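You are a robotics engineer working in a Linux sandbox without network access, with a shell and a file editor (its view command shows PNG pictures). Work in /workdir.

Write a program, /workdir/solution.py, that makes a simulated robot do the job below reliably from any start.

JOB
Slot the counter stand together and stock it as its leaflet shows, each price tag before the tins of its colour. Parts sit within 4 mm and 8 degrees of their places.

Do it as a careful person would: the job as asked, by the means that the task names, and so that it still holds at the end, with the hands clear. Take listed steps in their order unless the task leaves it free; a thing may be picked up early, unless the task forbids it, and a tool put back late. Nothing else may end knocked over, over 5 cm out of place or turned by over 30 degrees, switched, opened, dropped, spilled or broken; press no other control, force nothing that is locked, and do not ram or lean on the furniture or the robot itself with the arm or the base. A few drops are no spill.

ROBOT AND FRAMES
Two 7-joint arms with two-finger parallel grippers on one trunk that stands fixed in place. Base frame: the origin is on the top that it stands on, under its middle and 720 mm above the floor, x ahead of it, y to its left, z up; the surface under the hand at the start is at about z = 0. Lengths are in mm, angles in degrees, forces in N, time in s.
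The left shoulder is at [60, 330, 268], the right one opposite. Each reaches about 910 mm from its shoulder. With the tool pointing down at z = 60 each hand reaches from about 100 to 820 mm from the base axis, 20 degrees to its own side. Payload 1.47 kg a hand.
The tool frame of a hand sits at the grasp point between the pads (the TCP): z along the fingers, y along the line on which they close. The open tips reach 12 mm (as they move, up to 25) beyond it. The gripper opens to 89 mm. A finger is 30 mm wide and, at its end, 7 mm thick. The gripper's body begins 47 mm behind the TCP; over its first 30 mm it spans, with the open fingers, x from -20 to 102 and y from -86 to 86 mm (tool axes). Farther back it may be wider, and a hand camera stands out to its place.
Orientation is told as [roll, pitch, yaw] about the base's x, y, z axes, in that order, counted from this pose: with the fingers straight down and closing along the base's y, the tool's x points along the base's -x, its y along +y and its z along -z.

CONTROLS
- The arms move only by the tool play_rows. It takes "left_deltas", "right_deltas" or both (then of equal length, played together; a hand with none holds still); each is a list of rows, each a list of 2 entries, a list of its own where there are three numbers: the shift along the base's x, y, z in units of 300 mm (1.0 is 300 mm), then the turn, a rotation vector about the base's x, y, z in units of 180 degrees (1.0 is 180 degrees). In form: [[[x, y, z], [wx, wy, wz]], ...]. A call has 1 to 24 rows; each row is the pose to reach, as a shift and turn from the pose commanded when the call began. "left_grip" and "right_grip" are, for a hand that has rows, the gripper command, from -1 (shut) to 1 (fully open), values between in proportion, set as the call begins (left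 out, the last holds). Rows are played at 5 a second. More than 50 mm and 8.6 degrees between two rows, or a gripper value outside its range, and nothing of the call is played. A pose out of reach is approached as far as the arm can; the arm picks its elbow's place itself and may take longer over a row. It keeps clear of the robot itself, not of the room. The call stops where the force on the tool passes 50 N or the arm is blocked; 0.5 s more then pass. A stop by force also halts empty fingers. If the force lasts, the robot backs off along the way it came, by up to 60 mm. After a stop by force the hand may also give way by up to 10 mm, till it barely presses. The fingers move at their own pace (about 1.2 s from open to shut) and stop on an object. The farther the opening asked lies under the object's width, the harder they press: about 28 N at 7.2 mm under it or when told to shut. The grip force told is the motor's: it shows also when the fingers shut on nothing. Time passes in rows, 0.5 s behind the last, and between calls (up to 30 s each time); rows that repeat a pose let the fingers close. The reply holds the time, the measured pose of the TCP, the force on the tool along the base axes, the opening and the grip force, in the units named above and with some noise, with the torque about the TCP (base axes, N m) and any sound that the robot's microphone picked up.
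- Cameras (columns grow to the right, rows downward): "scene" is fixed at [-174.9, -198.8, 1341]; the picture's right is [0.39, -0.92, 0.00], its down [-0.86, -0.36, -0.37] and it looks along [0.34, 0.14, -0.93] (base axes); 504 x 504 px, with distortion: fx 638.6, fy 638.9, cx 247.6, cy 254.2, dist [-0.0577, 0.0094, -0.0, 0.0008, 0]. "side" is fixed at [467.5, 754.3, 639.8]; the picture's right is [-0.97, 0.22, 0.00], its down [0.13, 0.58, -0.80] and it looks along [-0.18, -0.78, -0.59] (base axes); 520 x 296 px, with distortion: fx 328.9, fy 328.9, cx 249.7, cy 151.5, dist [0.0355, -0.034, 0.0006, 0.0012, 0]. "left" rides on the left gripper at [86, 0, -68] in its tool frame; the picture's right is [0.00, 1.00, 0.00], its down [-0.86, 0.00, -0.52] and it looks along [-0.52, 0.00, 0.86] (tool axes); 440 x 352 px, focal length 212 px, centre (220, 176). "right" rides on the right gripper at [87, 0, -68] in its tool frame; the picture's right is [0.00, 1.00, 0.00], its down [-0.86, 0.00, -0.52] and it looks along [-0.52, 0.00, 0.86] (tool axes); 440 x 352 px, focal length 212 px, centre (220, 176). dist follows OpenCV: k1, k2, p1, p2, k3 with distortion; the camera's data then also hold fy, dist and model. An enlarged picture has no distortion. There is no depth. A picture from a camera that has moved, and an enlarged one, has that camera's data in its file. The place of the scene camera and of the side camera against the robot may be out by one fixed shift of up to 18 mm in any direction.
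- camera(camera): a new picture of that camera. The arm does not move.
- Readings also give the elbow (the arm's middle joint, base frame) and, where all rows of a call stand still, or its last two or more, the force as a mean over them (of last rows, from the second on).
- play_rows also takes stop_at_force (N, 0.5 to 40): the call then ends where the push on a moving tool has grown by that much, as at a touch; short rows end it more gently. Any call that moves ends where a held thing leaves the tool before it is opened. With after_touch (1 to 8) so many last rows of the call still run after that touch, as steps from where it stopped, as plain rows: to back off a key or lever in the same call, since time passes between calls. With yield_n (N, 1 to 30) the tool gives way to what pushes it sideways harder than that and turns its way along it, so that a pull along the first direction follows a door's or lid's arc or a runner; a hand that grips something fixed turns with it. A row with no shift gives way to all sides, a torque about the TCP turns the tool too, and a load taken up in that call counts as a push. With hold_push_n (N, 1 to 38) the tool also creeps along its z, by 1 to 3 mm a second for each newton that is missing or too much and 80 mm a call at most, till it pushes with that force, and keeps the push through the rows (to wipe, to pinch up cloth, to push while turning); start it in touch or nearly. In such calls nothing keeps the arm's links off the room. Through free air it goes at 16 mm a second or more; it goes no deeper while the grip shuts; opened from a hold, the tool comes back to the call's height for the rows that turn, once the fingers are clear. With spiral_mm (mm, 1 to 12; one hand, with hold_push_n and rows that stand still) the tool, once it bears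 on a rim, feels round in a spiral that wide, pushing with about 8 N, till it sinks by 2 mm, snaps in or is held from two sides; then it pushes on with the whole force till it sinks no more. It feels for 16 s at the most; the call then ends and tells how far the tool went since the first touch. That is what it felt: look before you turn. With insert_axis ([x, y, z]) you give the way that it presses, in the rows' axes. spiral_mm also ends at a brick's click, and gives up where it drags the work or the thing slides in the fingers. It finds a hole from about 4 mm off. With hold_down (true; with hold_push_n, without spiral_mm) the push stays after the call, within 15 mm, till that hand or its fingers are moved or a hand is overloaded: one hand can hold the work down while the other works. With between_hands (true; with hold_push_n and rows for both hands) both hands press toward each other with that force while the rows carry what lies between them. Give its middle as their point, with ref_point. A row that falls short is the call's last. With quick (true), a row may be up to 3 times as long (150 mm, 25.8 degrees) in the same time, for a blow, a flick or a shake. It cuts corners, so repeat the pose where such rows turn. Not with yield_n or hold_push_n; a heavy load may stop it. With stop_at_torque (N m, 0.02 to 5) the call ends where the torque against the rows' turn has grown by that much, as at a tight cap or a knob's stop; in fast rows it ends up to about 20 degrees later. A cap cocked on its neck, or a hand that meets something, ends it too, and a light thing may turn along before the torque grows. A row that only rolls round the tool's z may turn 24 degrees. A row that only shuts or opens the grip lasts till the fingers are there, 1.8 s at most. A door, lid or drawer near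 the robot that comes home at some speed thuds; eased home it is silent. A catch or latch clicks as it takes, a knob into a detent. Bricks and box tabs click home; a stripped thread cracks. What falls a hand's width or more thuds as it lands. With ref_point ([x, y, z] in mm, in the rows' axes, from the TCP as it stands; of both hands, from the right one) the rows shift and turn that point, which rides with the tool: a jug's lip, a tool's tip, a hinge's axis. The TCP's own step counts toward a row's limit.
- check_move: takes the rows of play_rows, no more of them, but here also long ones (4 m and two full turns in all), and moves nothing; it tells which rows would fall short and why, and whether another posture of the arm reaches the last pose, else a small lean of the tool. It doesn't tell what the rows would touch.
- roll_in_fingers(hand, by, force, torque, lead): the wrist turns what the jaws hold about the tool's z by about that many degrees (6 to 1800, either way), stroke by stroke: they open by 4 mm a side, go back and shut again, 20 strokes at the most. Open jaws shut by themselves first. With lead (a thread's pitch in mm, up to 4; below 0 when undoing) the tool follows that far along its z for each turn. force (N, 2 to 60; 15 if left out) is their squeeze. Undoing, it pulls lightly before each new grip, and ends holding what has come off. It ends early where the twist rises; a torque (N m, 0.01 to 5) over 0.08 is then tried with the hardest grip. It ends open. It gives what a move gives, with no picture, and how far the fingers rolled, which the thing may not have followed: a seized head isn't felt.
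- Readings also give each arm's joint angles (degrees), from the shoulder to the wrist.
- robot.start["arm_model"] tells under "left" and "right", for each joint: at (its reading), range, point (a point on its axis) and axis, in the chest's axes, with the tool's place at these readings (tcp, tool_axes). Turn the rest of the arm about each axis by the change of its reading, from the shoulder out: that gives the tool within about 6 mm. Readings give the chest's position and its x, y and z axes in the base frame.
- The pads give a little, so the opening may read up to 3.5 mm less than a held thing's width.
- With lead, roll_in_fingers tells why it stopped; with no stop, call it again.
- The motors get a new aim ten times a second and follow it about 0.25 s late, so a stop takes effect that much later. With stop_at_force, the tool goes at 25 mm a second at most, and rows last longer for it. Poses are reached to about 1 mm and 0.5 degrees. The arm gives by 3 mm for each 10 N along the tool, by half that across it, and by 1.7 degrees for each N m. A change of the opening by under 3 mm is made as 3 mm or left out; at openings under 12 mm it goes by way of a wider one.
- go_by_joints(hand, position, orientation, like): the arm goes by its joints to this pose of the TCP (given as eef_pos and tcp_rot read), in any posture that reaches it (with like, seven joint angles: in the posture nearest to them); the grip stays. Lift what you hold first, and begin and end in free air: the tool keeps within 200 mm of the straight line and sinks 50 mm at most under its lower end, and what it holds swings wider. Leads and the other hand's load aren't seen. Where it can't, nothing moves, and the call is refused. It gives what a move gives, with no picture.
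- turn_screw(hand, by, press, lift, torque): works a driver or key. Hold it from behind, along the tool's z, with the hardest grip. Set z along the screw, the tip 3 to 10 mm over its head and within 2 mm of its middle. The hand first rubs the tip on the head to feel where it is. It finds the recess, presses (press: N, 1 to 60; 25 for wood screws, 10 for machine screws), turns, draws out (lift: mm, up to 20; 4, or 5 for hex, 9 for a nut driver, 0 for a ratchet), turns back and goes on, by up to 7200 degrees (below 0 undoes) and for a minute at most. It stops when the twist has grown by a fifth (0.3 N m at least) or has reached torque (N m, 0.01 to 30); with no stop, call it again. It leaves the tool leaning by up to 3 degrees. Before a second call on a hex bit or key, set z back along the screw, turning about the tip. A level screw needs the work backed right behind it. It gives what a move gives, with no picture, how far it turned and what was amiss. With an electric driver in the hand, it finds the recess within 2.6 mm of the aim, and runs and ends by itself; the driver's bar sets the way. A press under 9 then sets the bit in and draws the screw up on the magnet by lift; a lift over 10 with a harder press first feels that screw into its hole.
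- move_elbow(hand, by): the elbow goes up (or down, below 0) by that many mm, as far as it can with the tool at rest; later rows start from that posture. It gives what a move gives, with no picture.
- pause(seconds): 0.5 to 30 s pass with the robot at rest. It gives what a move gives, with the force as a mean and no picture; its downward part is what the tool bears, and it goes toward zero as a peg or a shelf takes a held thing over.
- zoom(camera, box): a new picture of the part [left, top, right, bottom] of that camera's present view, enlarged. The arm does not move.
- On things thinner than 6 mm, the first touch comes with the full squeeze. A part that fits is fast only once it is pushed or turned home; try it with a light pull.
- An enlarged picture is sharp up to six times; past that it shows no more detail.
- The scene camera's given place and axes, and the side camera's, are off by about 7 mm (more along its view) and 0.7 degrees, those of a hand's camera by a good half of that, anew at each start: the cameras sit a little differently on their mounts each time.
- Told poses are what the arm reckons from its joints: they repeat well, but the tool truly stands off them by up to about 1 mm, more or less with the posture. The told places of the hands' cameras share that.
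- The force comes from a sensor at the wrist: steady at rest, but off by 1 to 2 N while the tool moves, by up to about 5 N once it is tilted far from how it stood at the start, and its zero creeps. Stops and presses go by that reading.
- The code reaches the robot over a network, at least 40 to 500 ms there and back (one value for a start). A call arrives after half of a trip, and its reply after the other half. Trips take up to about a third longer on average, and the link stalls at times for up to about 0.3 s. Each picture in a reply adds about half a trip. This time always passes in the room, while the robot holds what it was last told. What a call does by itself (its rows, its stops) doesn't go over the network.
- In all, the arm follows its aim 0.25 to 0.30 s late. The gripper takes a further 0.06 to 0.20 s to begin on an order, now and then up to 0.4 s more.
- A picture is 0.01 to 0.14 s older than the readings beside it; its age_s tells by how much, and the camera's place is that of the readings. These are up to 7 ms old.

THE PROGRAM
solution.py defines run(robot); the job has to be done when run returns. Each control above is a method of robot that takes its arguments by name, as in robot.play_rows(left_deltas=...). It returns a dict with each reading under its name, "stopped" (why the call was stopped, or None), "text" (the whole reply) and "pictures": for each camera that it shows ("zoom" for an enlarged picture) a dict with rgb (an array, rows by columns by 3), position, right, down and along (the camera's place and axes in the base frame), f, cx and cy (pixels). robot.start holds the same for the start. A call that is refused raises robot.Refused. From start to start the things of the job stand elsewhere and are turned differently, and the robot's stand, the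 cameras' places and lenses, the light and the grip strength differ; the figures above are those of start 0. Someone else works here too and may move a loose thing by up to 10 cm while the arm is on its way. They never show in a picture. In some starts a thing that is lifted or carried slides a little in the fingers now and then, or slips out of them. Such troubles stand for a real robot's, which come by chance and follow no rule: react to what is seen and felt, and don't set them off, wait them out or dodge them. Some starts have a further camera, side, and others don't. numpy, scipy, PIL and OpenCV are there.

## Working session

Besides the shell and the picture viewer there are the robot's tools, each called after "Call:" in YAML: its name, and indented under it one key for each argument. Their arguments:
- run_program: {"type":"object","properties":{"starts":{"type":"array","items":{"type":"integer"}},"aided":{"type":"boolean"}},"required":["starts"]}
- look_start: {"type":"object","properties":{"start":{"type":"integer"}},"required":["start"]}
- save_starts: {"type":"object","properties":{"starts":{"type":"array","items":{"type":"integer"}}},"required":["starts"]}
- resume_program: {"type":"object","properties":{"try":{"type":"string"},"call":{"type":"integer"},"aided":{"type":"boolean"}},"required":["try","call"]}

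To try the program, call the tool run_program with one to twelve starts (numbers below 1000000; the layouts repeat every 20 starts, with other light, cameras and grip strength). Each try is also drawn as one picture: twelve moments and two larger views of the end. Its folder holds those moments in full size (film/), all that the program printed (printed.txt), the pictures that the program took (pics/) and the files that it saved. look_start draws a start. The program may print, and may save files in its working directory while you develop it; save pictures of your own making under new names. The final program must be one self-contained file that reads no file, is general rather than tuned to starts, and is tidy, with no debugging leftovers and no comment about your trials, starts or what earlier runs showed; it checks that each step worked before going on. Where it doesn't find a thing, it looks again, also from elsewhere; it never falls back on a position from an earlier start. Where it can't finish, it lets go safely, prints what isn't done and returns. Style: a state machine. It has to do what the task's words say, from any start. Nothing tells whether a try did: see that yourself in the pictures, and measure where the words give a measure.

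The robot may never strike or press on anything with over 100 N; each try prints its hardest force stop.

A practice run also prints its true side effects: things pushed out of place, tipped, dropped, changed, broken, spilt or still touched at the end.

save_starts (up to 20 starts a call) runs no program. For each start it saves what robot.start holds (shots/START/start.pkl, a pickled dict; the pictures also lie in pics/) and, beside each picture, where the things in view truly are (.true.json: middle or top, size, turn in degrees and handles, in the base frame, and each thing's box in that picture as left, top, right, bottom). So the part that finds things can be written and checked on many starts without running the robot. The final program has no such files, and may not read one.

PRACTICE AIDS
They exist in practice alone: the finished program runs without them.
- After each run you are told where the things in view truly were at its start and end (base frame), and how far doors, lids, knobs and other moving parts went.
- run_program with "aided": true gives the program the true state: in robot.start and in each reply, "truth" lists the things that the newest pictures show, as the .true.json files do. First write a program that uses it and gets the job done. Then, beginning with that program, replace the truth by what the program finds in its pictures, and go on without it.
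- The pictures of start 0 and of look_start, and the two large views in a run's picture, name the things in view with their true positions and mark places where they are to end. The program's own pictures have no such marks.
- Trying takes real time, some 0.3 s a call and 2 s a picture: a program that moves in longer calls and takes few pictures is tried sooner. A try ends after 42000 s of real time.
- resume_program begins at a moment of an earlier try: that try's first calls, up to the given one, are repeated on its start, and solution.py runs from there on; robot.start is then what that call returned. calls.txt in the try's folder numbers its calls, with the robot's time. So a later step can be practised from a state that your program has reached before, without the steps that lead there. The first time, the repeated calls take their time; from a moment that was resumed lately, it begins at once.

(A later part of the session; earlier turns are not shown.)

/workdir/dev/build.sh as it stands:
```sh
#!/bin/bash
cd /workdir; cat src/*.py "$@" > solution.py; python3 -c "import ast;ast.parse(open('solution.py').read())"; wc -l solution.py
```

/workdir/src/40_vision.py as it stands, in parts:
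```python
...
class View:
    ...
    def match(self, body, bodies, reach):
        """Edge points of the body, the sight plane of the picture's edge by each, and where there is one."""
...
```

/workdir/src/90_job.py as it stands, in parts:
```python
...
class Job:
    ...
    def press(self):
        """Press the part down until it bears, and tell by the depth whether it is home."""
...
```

```bash
cd /workdir && cat src/70_grips.py src/85_planner.py; cat dev/rv.py dev/mk.py
```

```text
# ------------------------------------------------------------------- grips

MOST_LEAN = 66
PASSING_WAY = 90  # from how far a hand comes straight up to a part that the other holds out


@dataclass
class Grips:
    """Ways to hold a shape: tool poses in its frame, its width between the pads, and costs."""
    poses: np.ndarray
    width: float
    play: float  # by how much the fingers stand wider before and after
    costs: np.ndarray


def grips_on(corners, frames, play, anchor, leans, offsets, depths, least_area):
    """Grips on a convex block, with the pads across the y axis of each of the frames."""
    corners = apply(inv(frames[0]), corners)
    width, outline = np.ptp(corners[:, 1]), ConvexHull(corners[:, ::2]).equations
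    face = grid(*(np.arange(low + 0.5, high) for low, high in zip(corners.min(0)[::2], corners.max(0)[::2])))
    face = np.insert(face[(face @ outline[:, :2].T + outline[:, 2] < 0).all(-1)], 1, 0, axis=1)
    poses, costs = [], []
    for lean, offset in itertools.product(leans, offsets):
        tool = pose_of(anchor, lean * Y) @ pose_of(offset * X) @ DOWN
        local = apply(inv(tool), face)
        under_pad = np.abs(local[:, 0]) < 14
        for depth in depths if under_pad.any() else ():
            tip = local[under_pad, 2].min() + depth
            touched = face[under_pad & (local[:, 2] < tip - 1)]
            if len(touched) >= least_area:
                lever = abs(touched[:, 0].mean() - face[:, 0].mean())
                poses.append(tool @ pose_of((tip - tip_reach(width)) * Z))
                costs.append(0.5 * lever + 0.25 * abs(lean) + 40 * least_area / len(touched))
    poses = frames[:, None, None] @ np.array(poses) @ yaws([0, 180])[:, None]
    return Grips(poses.reshape(-1, 4, 4), width, play, np.tile(costs, 2 * len(frames)))


def edge_grips(shape):
    """Grips across the upper and lower edges of a board that lies flat; for a side, towards its low end."""
    corners = grid((-42, -12), (-2.5, 2.5), (SIDE.low[2], side_rim(-12))) if shape is SIDE else shape.corners
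    return grips_on(corners, pose_of(corners.mean(0), np.outer((90, -90), X)), 12, 0 * Z, [0],
                    [0] if shape is SIDE else span(100, 20), (3.3, 7, 12), 70)


@lru_cache(maxsize=None)
def grips_for(shape):
    """The grips in which a part can be seated, then those that serve only to pick it up."""
    all_round = span(180, 15)[1:]
    if shape is TIN:
        across = yaws(np.arange(0, 180, 18))
        return [grips_on(TIN.corners, across, 4, 38 * Z, span(54, 9), [0], (18, 24, 31, 38), 330),
                grips_on(TIN.corners, across, 8, 0 * Z, all_round, span(24, 12), (30, 38), 330)]
    if shape is TAG:
        leans = np.r_[span(60, 7.5), 112.5 + span(37.5, 12.5), span(37.5, 12.5) - 112.5]
        return [grips_on(TAG.corners, yaws([0]), 6, 8 * Z, span(50, 10), span(30, 6), (8, 12, 16, 21, 27), 110),
                grips_on(TAG.corners, yaws([90]), 6, 0 * Z, leans, span(20, 4), np.arange(7, 23, 1.5), 45)]
    anchor = (11, 0, side_rim(11) - 10) if shape is SIDE else (shape.high[2] - 10) * Z
    grips = [grips_on(shape.corners, yaws([0]), 8, anchor, span(50, 10), span(60, 15), (16, 22, 30, 37), 380),
             grips_on(shape.corners, yaws([0]), 10, 0 * Z, all_round, span(120, 20), (18, 28), 300)]
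    return grips if shape is CROSS["header"] else [*grips, edge_grips(shape)]


@dataclass
class Move:
    """How a part gets to a goal: by which arm and in which grip."""
    cost: float
    part: Body
    goal: np.ndarray
    arm: Arm
    grip: np.ndarray
    width: float
    play: float
    seat: Seat = None  # none where the part is only put aside
    slides: bool = False  # whether it stays in its row of the rack
    then: object = None  # the other arm's Move, where the part is only held out to it


def way_up(tools):
    """The steepest direction along the pads."""
    across = tools[..., :3, 1]
    return unit(Z - across * across[..., 2:])


def clear_height(shape, pose, bodies):
    """How far the shape has to be lifted from the pose to have room all round."""
    heights = np.arange(55, 240, 15)
    rooms = room_for(apply(moved(pose, np.outer(heights, Z)), shape.feelers), 0, bodies)
    return heights[rooms < 20].max(initial=heights[0] - 15) + 15


def handicaps(arm, tools, gap, height, bodies):
    """What it costs to come down by `height` to each tool pose with that opening; inf if it can't be done."""
    _, firsts, repeats = np.unique(tools.reshape(-1, 16).round(1) + 0.0, axis=0,
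                                   return_index=True, return_inverse=True)
    tools = tools[firsts]
    leans = angle(tools[:, :3, 2], -Z)
    lowest = apply(tools, fingers(round(gap)).corners)[..., 2].min(-1)
    costs = np.where((leans < MOST_LEAN) & (lowest > 1.5), 0.2 * leans, np.inf)
    for spot in arm.sore_spots:
        costs += np.clip(60 - np.add(*apart(spot, tools)), 0, 45)
    for lift in (0, height, height / 2):
        left = np.flatnonzero(costs < np.inf)
        if len(left):
            joints = posture(arm.hand, moved(tools[left], lift * way_up(tools[left])))
            costs[left[np.isnan(joints[:, 0])]] = np.inf
            left, joints = left[costs[left] < np.inf], joints[costs[left] < np.inf]
        for first in range(0, len(left), 200):
            some, postures = left[first:first + 200], joints[first:first + 200]
            others = np.max([arm.elbow_room(postures, rest) for rest in arm.other.rests()[2:]], 0)
            links = np.minimum(arm.link_room(postures, bodies), others) - 4
            hand = hand_room(link_poses(arm.hand, postures)[-1], gap, bodies, 8) - 1
            costs[some] += np.where((links > 0) & (hand > 0), 20 * np.clip(1 - links / 30, 0, 1) ** 2
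                                    + 35 * np.clip(1 - hand / 5, 0, 1) ** 2, np.inf)
    return costs[repeats.ravel()]


def best_move(arms, part, goals, bodies, any_grip=False):
    """The cheapest Move of the part to one of the goals (pose, cost) among the other bodies, or None."""
    best = Move(np.inf, *[None] * 6)
    for arm, grips in itertools.product(arms if goals else (), grips_for(part.shape)[:None if any_grip else 1]):
        poses, extras = (np.array(column) for column in zip(*goals))
        gap, lifts = grips.width + grips.play, [clear_height(part.shape, pose, bodies) for pose in (part.pose, poses[0])]
        picks = np.full(len(grips.costs), np.inf)
        apt = np.flatnonzero(angle(poses[:, None, 2, :3], -grips.poses[:, :3, 2]).min(0) < MOST_LEAN)
        picks[apt] = grips.costs[apt] + handicaps(arm, part.pose @ grips.poses[apt], gap, lifts[0], [*bodies, part])
        bounds = (extras[:, None] + picks).ravel()
        for pairs in np.array_split(np.argsort(bounds), len(bounds) // 400 + 1):
            pairs = pairs[bounds[pairs] < best.cost]
            if not len(pairs):
                break
            ends, holds = poses[pairs // len(picks)], grips.poses[pairs % len(picks)]
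            costs = bounds[pairs] + handicaps(arm, ends @ holds, gap, lifts[1], bodies)
            if costs.min() < best.cost:
                best = Move(costs.min(), part, ends[costs.argmin()], arm, holds[costs.argmin()], grips.width, grips.play)
    return best if best.arm else None


def meeting(give, bodies):
    """The best pose in the air for a part to pass from one hand to the other, or None."""
    take, turns = give.then, pose_of(turn=Rotation.random(2000, 0).as_rotvec(degrees=True))
    turns = turns[np.argsort(np.maximum((turns @ give.grip)[:, 2, 2], (turns @ take.grip)[:, 2, 2]))[:120]]
    poses = (pose_of(grid((250, 330), span(120, 120), (220, 320)))[:, None] @ turns).reshape(-1, 4, 4)
    costs = 0.05 * poses[:, 2, 3] + np.where(room_for(apply(poses, give.part.shape.feelers[::4]), 0, bodies) > 35, 0, np.inf)
    links = []
    for move, height in ((give, 45), (take, PASSING_WAY)):
        costs += handicaps(move.arm, poses @ move.grip, move.width + move.play, height, bodies)
        links += arm_balls(move.arm.hand, np.nan_to_num(posture(move.arm.hand, poses @ move.grip)))
    costs[ball_gaps(*links) < 50] = np.inf
    return poses[costs.argmin()] if costs.min() < np.inf else None


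def best_hand_over(arms, part, goals, bodies):
    """The cheapest Move by which one hand picks a board up and passes it to the other, or None."""
    faces, *others = grips_for(part.shape)
    lift, moves = clear_height(part.shape, part.pose, bodies), []
    for arm in arms:
        puts = np.array([cost + faces.costs + handicaps(arm.other, goal @ faces.poses, faces.width + faces.play,
                                                        clear_height(part.shape, goal, bodies), bodies)
                         for goal, cost in goals])
        for grips in others:
            picks = grips.costs + handicaps(arm, part.pose @ grips.poses, grips.width + grips.play, lift, [*bodies, part])
            for pick in np.argsort(picks)[:min(60, (picks < np.inf).sum())]:
                room = ball_gaps(*hand_balls(faces.poses, faces.width), *hand_balls(grips.poses[pick], grips.width))
                costs = picks[pick] + puts + np.where(room > 1.5 * SELF_MARGIN, np.maximum(40 - room, 0), np.inf)
                goal, put = np.unravel_index(costs.argmin(), costs.shape)
                take = Move(0, part, goals[goal][0], arm.other, faces.poses[put], faces.width, faces.play)
                moves.append(Move(costs.min(), part, None, arm, grips.poses[pick], grips.width, grips.play, then=take))
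    for move in sorted(moves, key=lambda move: move.cost)[:40:4]:
        move.goal = meeting(move, bodies) if move.cost < np.inf else None
        if move.goal is not None:
            return move
    return None


# ----------------------------------------------------------------- planner

class Planner:
    """Chooses the next move: a part into its seat, or else whatever makes that possible."""

    SLIDE = 108  # how far a board can be slid along its row of the rack and still stand

    def __init__(self, cell, layout):
        self.cell, self.layout = cell, layout

    def others(self, part, without=()):
        return [body for body in self.cell.obstacles() if body is not part and body not in without]

    def move_to(self, part, goals, without=(), any_grip=False):
        return best_move(self.cell.arms.values(), part, goals, self.others(part, without), any_grip)

    def free_rows(self, board):
        """Poses in the empty rows of the rack, each with a cost."""
        rows = pose_of(grid([0], span(2 * RACK_PITCH, RACK_PITCH), [RACK_TOP + board.shape.high[2]]))
        poses = (self.layout.rack.pose @ rows[:, None] @ yaws([0, 180])).reshape(-1, 4, 4)
        rooms = room_for(apply(poses, board.shape.feelers), 0, self.others(board, [self.layout.rack]), 90)
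        return [(pose, 0.3 * (90 - room)) for pose, room in zip(poses, rooms) if room > 20]

    def spare_goals(self, part, tilts=(0,)):
        """Poses on the bare table with room all round, each with a cost; for a board, in the rack."""
        if part in self.layout.boards:
            return self.free_rows(part)
        places = grid(np.arange(130, 500, 15), np.arange(-540, 540, 15), [30])
        room = np.min([room_for(places[:, None] + np.outer((-25, 10, 60), Z), 0, self.others(part), 100)]
                      + [norm((places - shoulder(hand))[:, :2]) - 140 for hand in HANDS], 0)
        costs = np.where(room > 45, 0.05 * norm(places - part.place) + 0.5 * (100 - room)
                         + 0.3 * np.maximum(250 - norm(places - self.layout.foot.place), 0), np.inf)
        goals = []
        while len(goals) < 70 * len(tilts) and costs.min() < np.inf:
            place = places[costs.argmin()]
            for tilt, turn in itertools.product(tilts, span(180, 18)[1:]):
                pose = pose_of(place, (heading(part.pose) + turn) * Z) @ pose_of(turn=tilt * X)
                goals.append((moved(pose, -apply(pose, part.shape.corners)[:, 2].min() * Z),
                              costs.min() + 0.05 * abs(turn)))
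            costs[norm(places - place) < 90] = np.inf
        return goals

    def lying_goals(self, part):
        """Spare poses, lying on the table, from which a leaning gripper can stand a tag or tin up."""
        goals = [goal for goal in self.spare_goals(part, (90, -90)) if sum(apart(goal[0], part.pose)) > 45]
        tools = np.reshape([frame(pose[:3, 3] + 8 * Z, end * pose[:3, 0], -Z - pose[:3, 2]) @ pose_of(-28 * Z)
                            for end in (-1, 1) for pose, _ in goals], (-1, 4, 4))
        later = [handicaps(arm, tools, 50, 55, self.others(part)) for arm in self.cell.arms.values()]
        return [(pose, cost + 3 * more) for (pose, cost), more in zip(goals, np.reshape(later, (4, -1)).min(0))
                if more < np.inf]

    def pass_on(self, board, goals, seat, without):
        """A move that passes a fallen board to the other hand, which seats it or else puts it in the rack."""
        for goals, seat in ((goals, seat), (self.free_rows(board), None)):
            move = goals and best_hand_over(self.cell.arms.values(), board, goals, self.others(board, without))
            if move:
                move.then.seat, move.cost = seat, move.cost + 200
                return move
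        return None

    def advance(self, part, seat, without=()):
        """A move into the seat, or one that brings a part that lies about to where it can be taken better."""
        goals = [(self.layout.foot.pose @ pose, cost) for pose, cost in seat.poses(part.shape)]
        move = self.move_to(part, goals, without)
        if move:
            move.seat = seat
        elif not self.layout.stands_ready(part):
            move = self.move_to(part, self.spare_goals(part), without, any_grip=True) or (
                self.pass_on(part, goals, seat, without) if part in self.layout.boards
                else self.move_to(part, self.lying_goals(part), without, any_grip=True))
        return move

    def put_aside(self, move):
        """The move changed, so that it sets the part in hand down in a spare place."""
        goals, grip, bodies = self.spare_goals(move.part), inv(move.arm.hold), self.others(move.part)
        costs = [cost + handicaps(move.arm, (goal @ grip)[None], move.width + move.play, 70, bodies)[0]
                 for goal, cost in goals]
        if min(costs, default=np.inf) == np.inf:
            return None
        return replace(move, goal=goals[np.argmin(costs)][0], grip=grip, seat=None, slides=False, then=None)

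    def clear_way(self, part, seat):
        """A move that takes away a neighbour which leaves the gripper no room at the part."""
        loose = [other for other in self.layout.parts
                 if other is not part and other.base is None and other.pose is not None]
        near = sorted((other.distance(part.corners, 90).min(), index) for index, other in enumerate(loose))
        blockers = [loose[index] for distance, index in near if distance < 90]
        if not self.advance(part, seat, blockers):
            return None
        for other in blockers[::-1]:
            fewer = [blocker for blocker in blockers if blocker is not other]
            if fewer and self.advance(part, seat, fewer):
                blockers = fewer
        moves = (self.slide(blocker, part, seat) if blocker in self.layout.boards and self.layout.stands_ready(blocker)
                 else self.move_to(blocker, self.spare_goals(blocker), any_grip=True) for blocker in blockers)
        return next(filter(None, moves), None)

    def slide(self, board, part, seat):
        """The move along its row of the rack by which a board best makes room for a part."""
        start, rack, options = board.pose, self.layout.rack.pose, []
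        for end in (-self.SLIDE, self.SLIDE):
            goal = moved(start, (end - apply(inv(rack), board.place)[0]) * rack[:3, 0])
            others = [body for body in self.cell.known() if body not in (board, self.layout.rack)]
            if room_for(apply(goal, board.shape.feelers)[None], 0, others)[0] > 20:
                move = self.move_to(board, [(goal, 0)])
                board.pose = goal
                after = self.advance(part, seat)
                board.pose = start
                if move and after:
                    move.cost, move.slides = move.cost + after.cost, True
                    options.append(move)
        return min(options, key=lambda move: move.cost, default=None)

    def next_move(self, seat):
        parts = [part for part in self.layout.parts if part.name == seat.name and part.base is None]
        moves = list(filter(None, (self.advance(part, seat) for part in parts)))
        move = (min(moves, key=lambda move: move.cost, default=None)
                or next(filter(None, (self.clear_way(part, seat) for part in parts)), None))
        if move is None:
            raise Setback(f"there is no way to take the {seat.name}")
        return move


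# revive(dir,state) -> job, views of that run by (local) call number; uses the hook's notes
exec(open('/workdir/dev/lib.py').read()); exec(open('/workdir/dev/hook.py').read()); _ECHO=True; six=_six
def unpack(r):
    r=dict(r); r['pictures']={k:{**p,'rgb':cv2.imdecode(p['rgb'],-1)} for k,p in r['pictures'].items()}; return r
def revive(d,state):
    job=_revive(pickle.load(open(d+'/jobs.pkl','rb'))[state][2],None); cell=job.cell; at=dict(cell.readings); V={}; st=None
    for i,(name,kw,r) in enumerate(pickle.load(open(d+'/calls.pkl','rb'))):
        if isinstance(r,str): continue
        cell.readings.update(r)
        if name!='zoom': st=None; continue
        if st is None or st.camera.name!=kw['camera']: st=cell.station(kw['camera'])
        V[i]=(st,r)
    class Lazy(dict):
        def __getitem__(s,k):
            v=dict.__getitem__(s,k)
            if isinstance(v,tuple): v=s[k]=View(v[0],unpack(v[1])['pictures']['zoom'])
            return v
    cell.readings=at; return job,cell,job.layout,Lazy(V)
def show(views,shown,bodies,w=520,n=3,crop=None): stack([overlay(v,shown,bodies,w,crop=crop) for v in views],min(n,len(views)),'/workdir/my/m.png')
import re
def zooms(d,state):
    S=pickle.load(open(d+'/states.pkl','rb')); C=pickle.load(open(d+'/calls.pkl','rb'))
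    return [i for i in range(S[state][1],S[state+1][1]) if C[i][0]=='zoom']
# mk.py [runs/dir:state[:python]]... [python statements...]: builds solution.py with the hook, optionally resuming saved jobs
import sys,pickle,subprocess
R={}; rest=[]
for a in sys.argv[1:]:
    if not a.startswith('runs/'): rest.append(a); continue
    d,s,*code=a.split(':',2); j=pickle.load(open(d+'/jobs.pkl','rb'))[int(s)]
    t=float(open(d+'/calls.txt').read().split('\n')[j[1]-1].split()[1]); R[t]=(j,code[0] if code else 'pass'); print('resume',d[5:],j[0],'call',j[1],'t',t)
open('/tmp/hook_x.py','w').write(open('/workdir/dev/hook.py').read()+f'_RESUME={R!r}\nJob.MOST_SETBACKS={4 if R else 12}\n'+'\n'.join(rest)+'\n')
subprocess.run(['/workdir/dev/build.sh','/tmp/hook_x.py'])
```

```bash
cd /workdir && cat dev/hook.py; cat dev/lib.py | head -50; ls runs | tail -12; du -sh runs; df -h . | tail -1; nproc; free -g
```

```text
# ---- development hook
import pickle as _pk, time as _tm, traceback as _tb
_LOG=[]
def note(*a):
    _LOG.append(' '.join(np.array2string(np.asarray(x),precision=1,suppress_small=True,max_line_width=300) if isinstance(x,np.ndarray) else (f'{x:.2f}' if isinstance(x,float) else str(x)) for x in a))
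    if _ECHO: print(_LOG[-1])
_ECHO=False
def support(views, body, bodies):
    """What shares of the body's edges and of its skin the views bear out, and what share they see."""
    edges = np.concatenate([view.match(body, bodies, 0.8)[2] for view in views])
    skin = apply(body.pose, body.shape.skin)
    colour = np.concatenate([view.read(view.likeness(body.colour), skin[view.sees(skin, bodies, body)])
                             for view in views])
    return edges.sum() / max(len(edges), 1), colour.sum() / max(len(colour), 1), len(edges) / len(body.shape.dots)


def _six(p): return np.r_[p[:3,3],Rotation.from_matrix(p[:3,:3]).as_euler('xyz',degrees=True)]
def _pack(r):
    r=dict(r); r['pictures']={k:{**p,'rgb':cv2.imencode('.png',np.asarray(p['rgb']))[1]} for k,p in (r.get('pictures') or {}).items()}; return r
class _Rec:
    def __init__(s,robot): s._r=robot; s.start=robot.start; s.Refused=robot.Refused; s.calls=[('start',{},_pack(robot.start))]
    def __getattr__(s,name):
        def f(**kw):
            try: r=getattr(s._r,name)(**kw)
            except s.Refused as e: s.calls.append((name,kw,str(e))); note('#',len(s.calls)-1,name,'REFUSED',e); raise
            s.calls.append((name,kw,_pack(r)))
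            h=kw.get('hand') or ('left' if 'left_deltas' in kw else 'right' if 'right_deltas' in kw else None)
            if name=='zoom': note('#',len(s.calls)-1,'zoom',kw['camera'],int(r['pictures']['zoom']['f']))
            if h and name!='check_move':
                j=np.array(r[h+'_joint angles'])
                note('#',len(s.calls)-1,name[:4],h[0],'t',r['time_s'],np.array(r[h+'_eef_pos']),np.array(r[h+'_tcp_rot']),'F',np.array(r[h+'_ft_force']),'gap',r[h+'_finger_gap'],j.round().astype(int),('OFF %d'%np.abs(j-kw['like']).max() if 'like' in kw and np.abs(j-kw['like']).max()>4 else ''),(r['stopped'] or '')[:60],*[l for l in r['text'].split('\n') if 'sound' in l or 'heard' in l])
            return r
        return f
_search=search
def search(views,body,*a,**k):
    t=_tm.process_time(); m=_search(views,body,*a,**k); note('search',body.name,len(views),'merit',float(m),_six(body.pose),np.array(support(views,body,[*{*a[0],body}]))*100,'cpu',_tm.process_time()-t); return m
_rpv=read_plan_view
def read_plan_view(v,l,*a):
    r=_rpv(v,l,*a); note('plan view',r[0],float(r[1]),_six(l.pose)); return r
_CELL=[]; _STATES=[]
_ci=Cell.__init__
def _init(s,robot): _ci(s,robot); _CELL.append(s)
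Cell.__init__=_init
def snap(label):
    c=_CELL[-1]; _STATES.append((label,len(getattr(c.robot,'calls',[])),{n:(k.pose,k.cast) for n,k in c.cameras.items()},[(b.name,None if b.own_pose is None else b.pose,b.base is not None) for b in c.bodies]))
def _wrap_state(name):
    f=getattr(Job,name)
    def g(s):
        snap(name); _keep(s,name); m=s.move; note('==',len(_STATES)-1,name,'t',s.cell.readings['time_s'],m.part.name if m and name not in('choose','inspect') else '')
        try: r=f(s)
        except Setback as e: note('!! SETBACK',e); raise
        m=s.move
        if name=='choose' and r is State.REACH: note('MOVE',m.part.name,m.arm.hand,'cost',int(m.cost),_six(m.part.pose),'->',m.seat.name if m.seat else _six(m.goal),'grip',_six(m.grip@DOWN))
        if name=='aim': note('hold err',_six(m.grip@m.arm.hold))
        if name in('press','set_down'): note('depth',float((m.part.pose-m.goal)[2,3]))
        return r
    setattr(Job,name,g)
for _s in State:
    if _s.value: _wrap_state(_s.value)
_gauge=Layout.gauge
def _gauge2(s,v,part,*a): r=_gauge(s,v,part,*a); note('  gauge',part.name,float(r),len(v)); return r
Layout.gauge=_gauge2
_sits=Job.sits
def _sits2(s,part,seat): r=_sits(s,part,seat); note('sits',part.name,r,_six(inv(s.layout.foot.pose@seat.pose)@part.pose)); return r
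Job.sits=_sits2
_climb=climb
def climb(views,body,bodies,*a):
    import sys
    p=body.pose; m=_climb(views,body,bodies,*a); who=sys._getframe(1).f_code.co_name
    if who not in('search','gauge'): note(' ',who+'0'*(who=='gauge'),body.name,float(m),_six(inv(p)@body.pose),(np.array(support(views,body,bodies))*100).astype(int))
    return m
import io as _io
_NAMED={k:v for k,v in list(globals().items()) if isinstance(v,Shape) or (isinstance(v,type) and v.__module__==Job.__module__)}
_NAMED.update({'CROSS'+k:v for k,v in CROSS.items()}); _NAMED.update({'State.'+k.name:k for k in State})
_IDS={id(v):k for k,v in _NAMED.items()}
def _plain(x,memo):
    if id(x) in _IDS: return ('N',_IDS[id(x)])
    if isinstance(x,(list,tuple,set)): return ('L',type(x),[_plain(y,memo) for y in x])
    if isinstance(x,dict): return ('D',[(_plain(k,memo),_plain(v,memo)) for k,v in x.items() if not(isinstance(k,str) and k=='pictures')])
    if id(type(x)) in _IDS:
        if id(x) not in memo:
            memo[id(x)]=None
            memo[id(x)]=(_IDS[id(type(x))],{k:_plain(v,memo) for k,v in vars(x).items() if k not in('robot','overview','rgb','maps','edge_maps','crests','chroma','brightness','slopes','screens')})
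        return ('O',id(x))
    return ('V',x)
def _keep(job,name):
    memo={}; top=_plain(job,memo); _JOBS.append((name,_BASE+len(job.cell.robot.calls)-1,_pk.dumps((top,memo))))
def _revive(blob,robot):
    top,memo=_pk.loads(blob); objs={k:object.__new__(_NAMED[v[0]]) for k,v in memo.items()}
    def f(x): return _NAMED[x[1]] if x[0]=='N' else x[1](map(f,x[2])) if x[0]=='L' else {f(k):f(v) for k,v in x[1]} if x[0]=='D' else objs[x[1]] if x[0]=='O' else x[1]
    for k,v in memo.items(): vars(objs[k]).update({a:f(b) for a,b in v[1].items()})
    job=f(top); job.cell.robot=robot; job.cell.whim=getattr(job.cell,'whim',0); job.layout and setattr(job.layout,'overview',[]); _CELL.append(job.cell); return job
_JOBS=[]; _BASE=0; _RESUME=None; _DROPS={}; _STOP=None; _MORE=1
class _Halt(BaseException): pass
_carry=Job.carry
def _carry2(s):
    """_DROPS: name -> list of shares of the way at which the fingers open"""
    m=s.move; arm=m.arm
    if _DROPS and m.seat:
        share=_DROPS.pop(0)
        if isinstance(share,tuple):
            tools=pose_of(share[:3])@yaws(share[3]+span(180,10)[np.argsort(np.abs(span(180,10)))])@pose_of(turn=share[4:7])@DOWN; J=posture(arm.hand,tools); J=J[~np.isnan(J[:,0])]
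            arm.travel(J[arm.room(J,True)>15][0]); note('DROP',m.part.name,_six(m.part.pose)); arm.set_gap(m.width+20); arm.set_gap(0); raise Setback('dropped')
        if share is not None:
            follow=Arm.follow
            def part_way(a,way):
                if a is not arm: return follow(a,way)
                t=share*(len(way)-1); k=min(int(t),len(way)-2); follow(a,np.vstack([way[:k+1],way[k]+(t-k)*(way[k+1]-way[k])]))
                note('DROP',m.part.name,_six(m.part.pose)); a.set_gap(m.width+12); a.set_gap(0); raise Setback('dropped')
            Arm.follow=part_way
            try: s.hover(m.goal,inv(arm.hold))
            finally: Arm.follow=follow
    return _carry(s)
Job.carry=_carry2
_choose=Job.choose
def _choose2(s):
    if _STOP is not None and sum(x.part is not None for x in s.seats)>=_STOP: snap('choose'); _keep(s,'choose'); raise _Halt
    return _choose(s)
Job.choose=_choose2
def run(robot):
    rec=_Rec(robot)
    try:
        if _RESUME:
            j,code=_RESUME[min(_RESUME,key=lambda t:abs(t-robot.start['time_s']))]; exec(code+f';_BASE={j[1]}',globals()); job=_revive(j[2],rec)
            if _MORE: globals()['_STOP']=sum(x.part is not None for x in job.seats)+_MORE
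            job.setbacks=0; job.run(State(j[0]))
        else: Job(rec).run()
    except _Halt: pass
    except Exception: note(_tb.format_exc()); print(_tb.format_exc()[-700:])
    finally:
        import resource; note('rss',resource.getrusage(0).ru_maxrss//1000,'cpu',int(_tm.process_time()))
        snap('end'); _pk.dump(_STATES,open('states.pkl','wb')); _pk.dump(_JOBS,open('jobs.pkl','wb'))
        open('log.txt','w').write('\n'.join(_LOG)+'\n'); b=_pk.dumps(rec.calls)
        for k in range(0,len(b),35000000): open('calls.pkl'+('.%d'%(k//35000000))*(len(b)>35000000),'wb').write(b[k:k+35000000])
import glob,pickle,sys,time,os
sys.path.insert(0,'/workdir/dev')
from rect import stack
for f in sorted(glob.glob('/workdir/src/*.py')): exec(compile(open(f).read(),f,'exec'))
np.set_printoptions(suppress=True,precision=2,linewidth=170)
def six(p): return np.r_[p[:3,3],turn_of(p)]
def overlay(view,shown,bodies,w=800,gamma=.7,crop=None):
    im=(255*(np.clip(view.rgb,0,255)/255)**gamma).astype(np.uint8); o=np.zeros(2)
    if crop is not None:
        px=view.pixels(crop); lo=np.clip(px.min(0)-10,0,view.size-20).astype(int); hi=np.clip(px.max(0)+10,lo+20,view.size).astype(int); im=im[lo[1]:hi[1],lo[0]:hi[0]]; o=lo
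    s=w/max(im.shape[:2]); im=cv2.resize(im,None,fx=s,fy=s,interpolation=cv2.INTER_CUBIC if s>1 else cv2.INTER_AREA)
    for b in shown:
        d,_,ok=view.match(b,bodies,0.8)
        for p,k in zip((view.pixels(apply(b.pose,d))-o+.5)*s-.5,ok): cv2.circle(im,tuple(int(v) for v in np.rint(p*8)),6,(0,255,0) if k else (255,0,255),-1,cv2.LINE_AA,3)
    return im
def tpose(t,z=None): return pose_of([*t['centre'][:2],t['centre'][2] if z is None else z],[0,0,t['yaw']])
import json
def support(views, body, bodies):
    """What shares of the body's edges and of its skin the views bear out, and what share they see."""
    edges = np.concatenate([view.match(body, bodies, 0.8)[2] for view in views])
    skin = apply(body.pose, body.shape.skin)
    colour = np.concatenate([view.read(view.likeness(body.colour), skin[view.sees(skin, bodies, body)])
                             for view in views])
    return edges.sum() / max(len(edges), 1), colour.sum() / max(len(colour), 1), len(edges) / len(body.shape.dots)


def truth(k):
    T={}
    for f in sorted(glob.glob(f'/workdir/shots/{k if os.path.isdir("/workdir/shots/"+str(k)) else k%20}/pics/*.true.json')):
        j=json.load(open(f)); j=j if isinstance(j,list) else j.get('things',j)
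        for t in j: T[(t['name'],tuple(t['centre']))]=t
    return list(T.values())
031_start50
031_start51
031_start54
033_start47
033_start51
033_start54
034_start47
035_start47
035_start54
036_start41
036_start45
036_start51
1.1G	runs
/dev/vda        252G  2.7G   79G   4% /
2
               total        used        free      shared  buff/cache   available
Mem:               3           0           3           0           0           3
Swap:              0           0           0
```

```bash
cd /workdir && cat dev/lg.sh; d=$(ls -d runs/036_start41); dev/lg.sh $d 10 75 170 | cut -c1-170 | head -120
```

```text
#!/bin/bash
# lg.sh dir [from state] [to state] [width]: notes without the plain moves
awk "/^== ${2:-0} /,/^== ${3:-99999} /" $1/log.txt | grep -v '^# [0-9]* zoom' | grep -v '^# [0-9]* \(go_b\|play\).*\] *\(OFF [0-9]*\)\? *$' | grep -v '^== [0-9]* \(grasp\|carry\|lower\|release\|check\|recover\|reach\|aim\|slide\)' | sed 's/stopped in row.*the for.*/STOP/; s/\[ */[/g; s/ *\]/]/g; s/\. / /g; s/\.\]/]/g; s/ board//g; s/strawberry/str/g; s/vanilla/van/g; s/pandan/pan/g; s/ cpu.*//; s/-0 /0 /g' | tr -s ' ' | cut -c1-${4:-130}
 gauge side 0.69 2
sits side True [0.1 0.3 0 -0.7 0 0]
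== 12 choose t 227.80 
MOVE header left cost 91 [403.4 290.1 85.1 0 0 -89.9] -> [403.2 398 85.1 0 0 -89.9] grip [0 0 64.6 0 0 0]
 confirm header 0.47 [0 -0.9 0.3 0 -0.1 -0.1] [96 42 24]
== 16 set_down t 246.50 header
# 135 play l t 247.90 [404.3 398.3 150] [-0.2 0 -90.1] F [-0.3 -0.5 0.2] gap 4.80 [-3 -17 -8 148 -3 49 81] STOP
depth 0.35
 confirm header 0.48 [1.1 -1.5 -0.2 -0.1 0 0] [100 39 22]
== 19 choose t 252.20 
MOVE side left cost 58 [359.3 290.2 64.4 -0.1 0.1 -90] -> side grip [56 0 40.1 0 0 -180]
 confirm side 0.70 [-0.4 0 -0.1 0 0 -0] [98 77 56]
 gauge side 0.78 2
hold err [-0.1 0.2 0.4 -0.1 0 0.1]
== 25 press t 289.50 side
# 166 play l t 292.10 [140.8 -15.1 109.3] [0 0.8 82.2] F [-0.5 0.3 1.2] gap 4.80 [74 -11 3 151 1 40 -22] STOP
depth -0.08
 gauge side 0.48 2
sits side True [2.7 0.8 0.5 -0.3 -0.5 -0.3]
== 28 choose t 299.50 
MOVE header left cost 32 [402.6 397.2 85.3 -0.3 0 -90.1] -> header grip [0 0 64.6 0 0 -180]
 confirm header 0.45 [-0.6 0.6 -0.4 0.2 -0.1 0.2] [100 37 24]
 gauge header 0.61 3
hold err [0.5 0.2 0.5 -0.1 0 -0.1]
# 201 play l t 344.50 [244.1 -33 256.8] [0 0.3 -7.9] F [-0.6 0 0.9] gap 4.80 [62 -13 1 126 0 67 -125] STOP
== 34 ease_off t 344.50 header
 gauge header 0.61 3
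hold err [1.2 0 1.1 -0.4 -1 0.1]
# 213 play l t 362.70 [242 -32 256.3] [-0.4 -1.1 -8.4] F [-0.3 -0.2 0.7] gap 5.20 [62 -14 2 127 0 66 -125] STOP
== 37 ease_off t 362.70 header
 gauge header 0.63 3
hold err [2.2 0.1 1.5 -0.4 -2.4 0.1]
# 225 play l t 380.40 [241.7 -32.4 255.6] [-0.5 -2.6 -7.5] F [-0.4 -0.3 -1.7] gap 4.80 [62 -15 2 128 -1 65 -123] STOP
== 40 ease_off t 380.40 header
 gauge header 0.60 3
hold err [4 0.2 0.8 -0.4 -4.7 0]
# 237 play l t 398.90 [243.9 -32.5 251.6] [-0.1 -4.8 -8] F [1.1 -0.2 0] gap 5.20 [61 -15 3 129 -4 63 -122] STOP
== 43 ease_off t 398.90 header
 gauge header 0.60 3
hold err [6.1 -0.2 2 -0.2 -7.8 -0]
# 255 play l t 423.00 [242.6 -35.4 251.5] [0.3 -7.5 -8.1] F [0.9 0.9 0.3] gap 5.20 [61 -16 5 130 -6 62 -119] STOP
== 46 ease_off t 423.00 header
 gauge header 0.60 3
hold err [8.5 0.1 3.4 -0.3 -10.6 0]
# 275 play l t 447.80 [242.8 -33.7 249.8] [-0.3 -11.6 -8.3] F [0.5 1 0.6] gap 5.20 [61 -18 7 133 -9 58 -117] STOP
== 49 ease_off t 447.80 header
!! SETBACK the header did not go home
 gauge header 0.33 2
sits header False [-0.6 -9.8 51.5 -0.2 0.1 -2]
== 53 choose t 454.60 
MOVE header right cost 32 [243.5 -27.8 187.4 -0.5 0 169.9] -> header grip [0 0 64.6 0 0 0]
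 confirm header 0.51 [2.5 5.3 0.2 -1.4 0.6 -0.7] [76 81 40]
 gauge header 0.47 2
hold err [-2.8 1.3 -10.4 0.1 0 0.5]
# 308 play r t 490.60 [241.7 -32.2 250] [-0.5 0 171.6] F [-1.4 0.5 0.1] gap 5.20 [59 -25 -1 138 0 67 67] STOP
== 58 ease_off t 490.60 header
 gauge header 0.66 2
hold err [-4 0 -30.3 -0.4 0.3 -0]
== 61 press t 496.90 header
# 314 play r t 498.80 [242.2 -35.3 249.5] [-1 -0.2 172.3] F [-0.4 0.6 0.3] gap 5.20 [59 -26 -1 138 0 67 66] STOP
# 315 play r t 501.40 [242.3 -32 248.1] [-1.6 -0.2 172.4] F [-0.5 -0.5 -0.7] gap 5.20 [58 -25 0 138 1 66 65] STOP
depth 16.46
== 62 ease_off t 501.40 header
 gauge header 0.66 2
hold err [-3.9 0.9 -29.7 0.2 0.4 0.1]
== 65 press t 508.60 header
# 321 play r t 510.50 [241.7 -34.7 249.3] [-1.3 -0.4 172.3] F [-0.7 -0.7 0.3] gap 5.20 [58 -26 0 138 1 66 65] STOP
# 322 play r t 513.10 [242.7 -31.7 247.6] [-1.8 -0.3 172.4] F [-0.4 -0.8 -0.4] gap 5.20 [58 -25 0 138 1 65 65] STOP
depth 16.45
== 66 ease_off t 513.10 header
 gauge header 0.63 2
hold err [-4.4 1.1 -27.7 0.5 0.5 0.1]
== 69 press t 519.40 header
# 328 play r t 521.30 [242.6 -32.7 248.1] [-1.4 -0.4 172.4] F [-0.9 -0.4 0.6] gap 5.20 [57 -25 1 138 1 66 65] STOP
# 329 play r t 524.20 [243.4 -30.7 244.5] [-1.6 -0.3 172.3] F [-0.4 1 -2.3] gap 5.20 [57 -25 1 138 2 65 65] STOP
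depth 15.49
== 70 ease_off t 524.20 header
 gauge header 0.63 2
hold err [-3.1 -0.1 -25.4 -0.5 0.1 -0.1]
== 73 press t 530.80 header
# 335 play r t 533.00 [243.8 -37.1 242.9] [0.2 -0.3 171.2] F [0.2 -0.6 1.2] gap 5.20 [56 -25 2 138 1 67 66] STOP
# 336 play r t 535.50 [244.7 -33.6 241.6] [0 0 171.2] F [0 -1.4 0.2] gap 5.20 [55 -24 2 138 1 66 66] STOP
depth 14.44
== 74 ease_off t 535.50 header
```

```bash
cd /workdir && awk '/^== 22 /,/^== 29 /' runs/036_start41/log.txt | grep -v zoom | sed 's/\[ */[/g; s/ *\]/]/g' | tr -s ' ' | cut -c1-150; dev/lg.sh runs/036_start41 74 140 130 | grep -v '^#' | grep -v 'ease_off\|^== .* press'| paste -sd'|' | cut -c1-4000
```

```text
== 22 carry t 266.80 side board
# 149 go_b r t 267.90 [273.6 -140.9 327.] [24.1 -15.6 -22.3] F [-0.2 -0.4 -1.4] gap 88.80 [46 -65 -1 156 -6 60 -114] 
# 150 go_b r t 268.90 [300.4 -201.5 357.9] [20.4 -13. -35.3] F [-0.6 -0.3 -1.4] gap 88.80 [33 -62 -1 148 -5 70 -114] 
# 151 go_b r t 270.00 [307.5 -264.1 388.1] [15.8 -10.3 -48.1] F [-0.4 -0.4 -0.9] gap 88.80 [17 -58 0 139 -2 80 -116] 
# 152 go_b r t 271.10 [296.7 -321.9 418.3] [12.1 -7.7 -61.3] F [-0.4 -0.3 -0.3] gap 88.80 [5 -55 -1 131 -2 90 -115] 
# 153 go_b r t 272.10 [271.6 -369.4 447.5] [8.2 -5.1 -74.2] F [-0.2 -0.7 -0.5] gap 88.80 [-9 -52 0 122 -1 100 -115] 
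# 154 go_b r t 273.20 [235.3 -404.1 475.6] [4.3 -2.4 -87.] F [-0.1 -0.3 -0.6] gap 88.80 [-23 -49 0 114 0 110 -116] 
# 155 go_b r t 274.20 [193.9 -424.2 504.] [0.1 0.1 -99.7] F [0. -0.2 -0.6] gap 88.80 [-35 -45 0 105 0 120 -115] 
# 156 go_b l t 275.30 [359.5 233.8 210.2] [0.1 0. 90.] F [0. -0.2 -0.3] gap 4.80 [18 -30 -1 148 0 62 -72] 
# 157 go_b l t 277.40 [286.4 85.4 195.1] [0.1 0. 86.] F [-0.4 -0.1 -0.1] gap 4.80 [47 -25 0 146 0 58 -47] 
# 158 go_b l t 278.80 [139.7 -11.3 179.4] [-0.1 0.1 82.1] F [-0.4 -0.3 -0.4] gap 4.80 [74 -20 2 145 1 54 -22] 
== 23 aim t 278.80 side board
# 160 play l t 281.70 [141.2 -11.2 132.9] [-0.1 0.1 82.1] F [-0.2 -0.1 -0.3] gap 4.80 [74 -15 3 149 1 45 -22] 
# 162 go_b r t 285.40 [253.2 -127.6 260.2] [-50.5 16.9 -146.4] F [0.8 -0.3 -2.3] gap 88.80 [6 -40 -1 157 50 84 -51] 
 gauge side board 0.78 2
hold err [-0.1 0.2 0.4 -0.1 0. 0.1]
== 24 lower t 285.40 side board
# 164 play l t 287.90 [140.7 -11.3 126.6] [-0.1 0.1 82.2] F [-0.1 -0.2 0.1] gap 4.80 [74 -14 3 150 1 44 -22] 
# 165 play l t 289.50 [141. -11.7 117.6] [-0.1 -0.1 82.2] F [-0.8 -0.9 1.9] gap 4.80 [74 -13 3 150 1 42 -22] 
== 25 press t 289.50 side board
# 166 play l t 292.10 [140.8 -15.1 109.3] [0. 0.8 82.2] F [-0.5 0.3 1.2] gap 4.80 [74 -11 3 151 1 40 -22] stopped in row 10 (left hand): the force on 
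depth -0.08
== 26 release t 292.10 side board
# 167 play l t 293.40 [140.8 -15.1 109.2] [0. 0.8 82.2] F [0. 0.2 0.2] gap 12.80 [74 -11 3 151 1 40 -22] 
# 168 play l t 295.90 [140.1 -15.9 154.] [0. 0.8 82.2] F [-0.1 -0.1 0.] gap 12.80 [73 -17 4 147 2 49 -22] 
== 27 check t 295.90 side board
 gauge side board 0.48 2
sits side board True [2.7 0.8 0.5 -0.3 -0.5 -0.3]
# 171 play l t 299.50 [139.9 -16.6 193.9] [0. 0.8 82.2] F [-0.3 -0.7 -0.2] gap 12.80 [73 -20 4 143 2 56 -22] 
== 28 choose t 299.50 
MOVE header board left cost 32 [402.6 397.2 85.3 -0.3 0. -90.1] -> header board grip [0. 0. 64.6 0. 0. -180.]
== 29 reach t 299.50 header board
 gauge header 0.60 2|hold err [-0.4 0.9 -24.7 0.3 -1.4 0.3]|depth 13.23|!! SETBACK the header did not go home| gauge header 0.48 2|sits header False [-5.5 -4.8 13.1 -0.5 0.1 -1]|== 82 choose t 555.80 |MOVE header right cost 28 [249.5 -33.5 149.6 -0.5 0.1 170.9] -> header grip [0 0 71.6 0 0 -180]| confirm header 0.53 [1.7 0.8 0 0.7 -0.4 -0.1] [98 56 25]| gauge header 0.65 2|hold err [1.5 1.1 3.4 1 -2.3 -0.2]|depth 11.00| gauge header 0.57 3|hold err [2.9 -0.2 7.3 0.4 -4.9 -0.2]|depth 12.18| gauge header 0.61 3|hold err [6.6 0.8 8.8 0.4 -8.4 -0.2]|depth 11.70| gauge header 0.63 3|hold err [8 0.7 11.1 0.5 -11.6 -0.1]|depth 6.97| gauge header 0.60 2|hold err [5.8 0.7 19.2 0.6 -15.6 -0.3]|depth 1.75| gauge header 0.59 2|sits header True [-0.5 0.2 0.8 0.2 0.3 -0.2]|== 106 choose t 677.80 |MOVE middle right cost 35 [270.9 290 30.7 -0.1 0 -90] -> middle grip [0 0 25.6 0 0 0]| confirm middle 0.59 [0.1 -0.8 0.3 -0.4 0 -0.2] [97 65 40]| gauge middle 0.66 2|hold err [-0.3 0.3 -0.4 0.2 -0.1 -0.2]|depth -1.11| gauge middle 0.63 2|sits middle True [-1.8 -0.3 0.2 0.1 -0.4 -0]|== 115 choose t 721.90 |MOVE front right cost 50 [226.8 266.8 27 0 0 -89.9] -> front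 grip [0 0 28.1 0 0 0]| confirm front 0.56 [-2.3 -0.6 0.1 0.5 0.1 -0.3] [87 69 40]| gauge front 0.54 2|hold err [1.2 0.3 2.2 0.1 -0.1 -0.1]| gauge front 0.56 2|hold err [-0.5 0.4 3.3 0.2 -0.3 -0.2]| gauge front 0.56 2|hold err [-0.5 0.3 3.4 0.3 -0.6 -0.2]| gauge front 0.56 2|hold err [-0.2 0.4 3.7 0.3 -1 -0]|depth 17.01| gauge front 0.58 2|hold err [0.3 0.4 4.7 0.4 -2 -0.1]|depth 17.15| gauge front 0.58 2|hold err [0.4 0.4 4.4 0.4 -2.2 -0.1]|depth 16.44|!! SETBACK the front did not go home
```

```bash
cd /workdir && cat > dev/press.py <<'E'
# press.py dirs: sideways travel of the tool in each press, and how the part then sat
import sys,re,numpy as np
num=lambda s:np.array([float(x) for x in re.findall(r'-?\d+\.?\d*',s)])
for d in sys.argv[1:]:
    out=[];last=None;st=None
    for l in open(d+'/log.txt'):
        if l.startswith('=='): st=l.split()[2]; name=' '.join(l.split()[5:]); 
        if l.startswith('==') and st=='press': p0=last
        m=re.match(r'# \d+ play \w t \S+ (\[.*?\]) (\[.*?\])',l)
        if m: last=np.r_[num(m[1]),num(m[2])]
        if l.startswith('depth') and st=='press': dep=float(l.split()[1]); dd=last-p0
        if l.startswith('  gauge'): g=l.split()[-2]
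        if l.startswith('sits') and st=='check' and 'board' in name: out.append(f"{name[:4]} lat{np.hypot(*dd[:2]):.1f} rot{np.abs((dd[3:]+180)%360-180).max():.1f} d{dep:.1f} m{g} {' '.join('%g'%x for x in num(l[l.index('['):]))}")
    print(d[5:],' | '.join(out))
E
python3 dev/press.py runs/036_start4[15] runs/036_start51 runs/033_start47 runs/033_start54 runs/021_* runs/015_* runs/014_*
```

```text
036_start41 side lat0.6 rot0.1 d-0.2 m0.69 0.1 0.3 -0 -0.7 -0 0 | side lat3.4 rot0.9 d-0.1 m0.48 2.7 0.8 0.5 -0.3 -0.5 -0.3 | head lat3.4 rot0.9 d-0.1 m0.33 -0.6 -9.8 51.5 -0.2 0.1 -2 | head lat3.8 rot0.7 d13.2 m0.48 -5.5 -4.8 13.1 -0.5 0.1 -1 | head lat0.5 rot0.2 d1.8 m0.59 -0.5 0.2 0.8 0.2 0.3 -0.2 | midd lat0.8 rot0.1 d-1.1 m0.63 -1.8 -0.3 0.2 0.1 -0.4 -0 | fron lat0.3 rot0.4 d16.4 m0.56 -0.3 -0.5 19.3 -0.6 -0.3 -0 | fron lat0.2 rot0.1 d16.7 m0.53 -3.5 -0.5 17.7 0.1 0.1 0 | fron lat1.1 rot0.1 d-1.4 m0.51 -1.3 0.2 -0.4 0.2 0.1 0.1
036_start45 side lat0.7 rot0.1 d0.1 m0.67 -0.3 0.4 -0.3 -0 0 0 | side lat0.5 rot0.2 d0.3 m0.70 -0.1 0.5 0.1 -0.4 0.2 -0 | head lat0.9 rot0.1 d0.8 m0.59 -0.7 0.1 -0.4 0 -0.1 -0.1 | midd lat1.0 rot1.1 d-1.5 m0.64 -0.7 -0.5 -0.5 0.3 -0.6 -0.1 | fron lat0.3 rot0.2 d0.2 m0.63 -0.6 -0.2 0.3 0 -0.4 0.2
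036_start51 side lat0.3 rot0.0 d-0.0 m0.65 -0 -0.4 -0.1 0.1 0 -0.1 | side lat0.4 rot0.2 d-0.1 m0.68 -0.4 0.2 -0 -0.3 -0 -0 | head lat0.8 rot0.0 d0.8 m0.65 0.4 0.1 -0.4 0.5 0.4 -0.3 | midd lat0.9 rot0.5 d-0.9 m0.69 0 -0.1 -0.5 0.5 -0.3 0 | fron lat0.2 rot0.1 d0.5 m0.40 -0.3 -0.7 -0.1 -0.5 -0.1 0.2
033_start47 side lat0.4 rot0.1 d-0.1 m0.64 0.2 -0.3 0.3 0.1 -0 -0.2 | side lat1.0 rot0.3 d0.3 m0.67 0 -0.3 0.5 0.4 0.1 -0 | head lat0.9 rot0.1 d0.5 m0.53 0.3 -3.6 1.6 -2.6 0.3 -0.4 | head lat1.1 rot0.1 d-0.4 m0.60 -0.3 -0.5 -0.3 -0.1 0.3 -0.2 | midd lat0.6 rot0.5 d-0.1 m0.64 -0.4 -0.3 -0.2 -0.3 0.1 0.1 | fron lat0.5 rot0.2 d-2.1 m0.51 0 0.3 -4.9 0.8 -0.2 0.3 | fron lat0.4 rot0.1 d-0.0 m0.59 -0.3 0.3 -0.1 -0.1 -0.5 -0.1
033_start54 side lat0.5 rot0.1 d-0.1 m0.71 -0 -0.5 -0 0.1 -0 0 | side lat0.9 rot0.2 d0.2 m0.69 0.4 0 0.6 0.2 0.3 -0.1 | head lat0.4 rot0.1 d0.3 m0.60 0.5 0.7 0.2 0.3 0 0.1 | midd lat0.7 rot0.2 d-0.1 m0.71 0.2 0.1 -0.7 -0.2 0.2 0.1 | fron lat0.1 rot0.2 d0.7 m0.56 -0.5 -0.1 0.7 0.3 -0.1 -0.1
021_start20 side lat0.4 rot0.0 d0.0 m91 0.1 0.2 0.2 0 0 0.1 | side lat0.2 rot0.2 d-0.1 m96 0 0 0.2 0.2 0.1 0 | head lat0.3 rot0.1 d0.3 m79 0 0.3 0.1 -0.1 -0.2 -0.1 | midd lat0.5 rot0.4 d0.5 m81 0.5 -0.2 -0.6 0.2 -0.3 0 | fron lat0.7 rot0.3 d0.6 m67 -0.5 -0 0.7 0.5 -0.3 -0
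021_start23 side lat0.4 rot0.1 d-0.3 m84 -0.2 -0 -0.1 0.3 -0 0.1 | side lat0.4 rot0.2 d0.7 m94 0.2 0.1 0.4 -0.1 -0 -0.2 | head lat0.4 rot0.1 d0.9 m79 -0 0.2 0.5 0.9 -0.1 -0.2 | midd lat0.3 rot0.3 d-1.1 m72 0.5 -0.1 0 -0.2 -0.5 -0.1 | fron lat0.2 rot0.0 d2.0 m55 0 -0.1 1.4 0.2 -0.2 0
015_start23 side lat0.2 rot0.0 d0.9 m84 -0 0.2 -0.1 0.2 0 -0.1 | side lat0.2 rot0.0 d0.9 m93 0 -0.3 0.6 0.2 -0.1 -0.1
015_start4 side lat0.2 rot0.0 d0.9 m85 -0.4 0.2 -0.1 0.3 -0.1 0.1 | side lat0.2 rot0.0 d0.9 m94 -0.2 -0.1 0.3 0.2 0.1 0 | head lat0.2 rot0.0 d0.9 m78 0.5 -1.3 0.9 -0.6 -0.1 0.1 | midd lat0.2 rot0.0 d0.9 m77 0.4 -0.6 0.2 0.4 -0.3 -0 | fron lat0.2 rot0.0 d0.9 m61 -0.9 -0.1 1.1 0 -0.2 -0
014_start0 side lat0.2 rot0.0 d0.9 m89 -0.2 -0.2 -1.8 0.3 -0.4 -0 | side lat0.2 rot0.0 d0.9 m94 0.3 0.1 -1.4 0.3 0.2 -0 | head lat0.2 rot0.0 d0.9 m80 0.3 -0 -2.5 -0.2 -0.1 -0 | midd lat0.2 rot0.0 d0.9 m85 -0.2 -0.3 -0.3 -0.1 -0.1 0.1 | fron lat0.2 rot0.0 d0.9 m69 -0.4 -0.4 -0.4 0.4 -0.2 -0.1
014_start23 side lat0.2 rot0.0 d0.9 m85 -0.2 -0 -1.4 0.2 -0.3 0.2 | side lat0.2 rot0.0 d0.9 m94 0.6 0.2 -0.9 0.1 0.1 -0 | head lat0.2 rot0.0 d0.9 m78 -0.7 0.5 -0.1 0.3 -0.6 0.3 | midd lat0.2 rot0.0 d0.9 m50 1 0.2 -0.6 0.6 -0.8 0.2 | fron lat0.2 rot0.0 d0.9 m58 1.1 0.1 -1.8 -0.2 -0.7 0.2
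```

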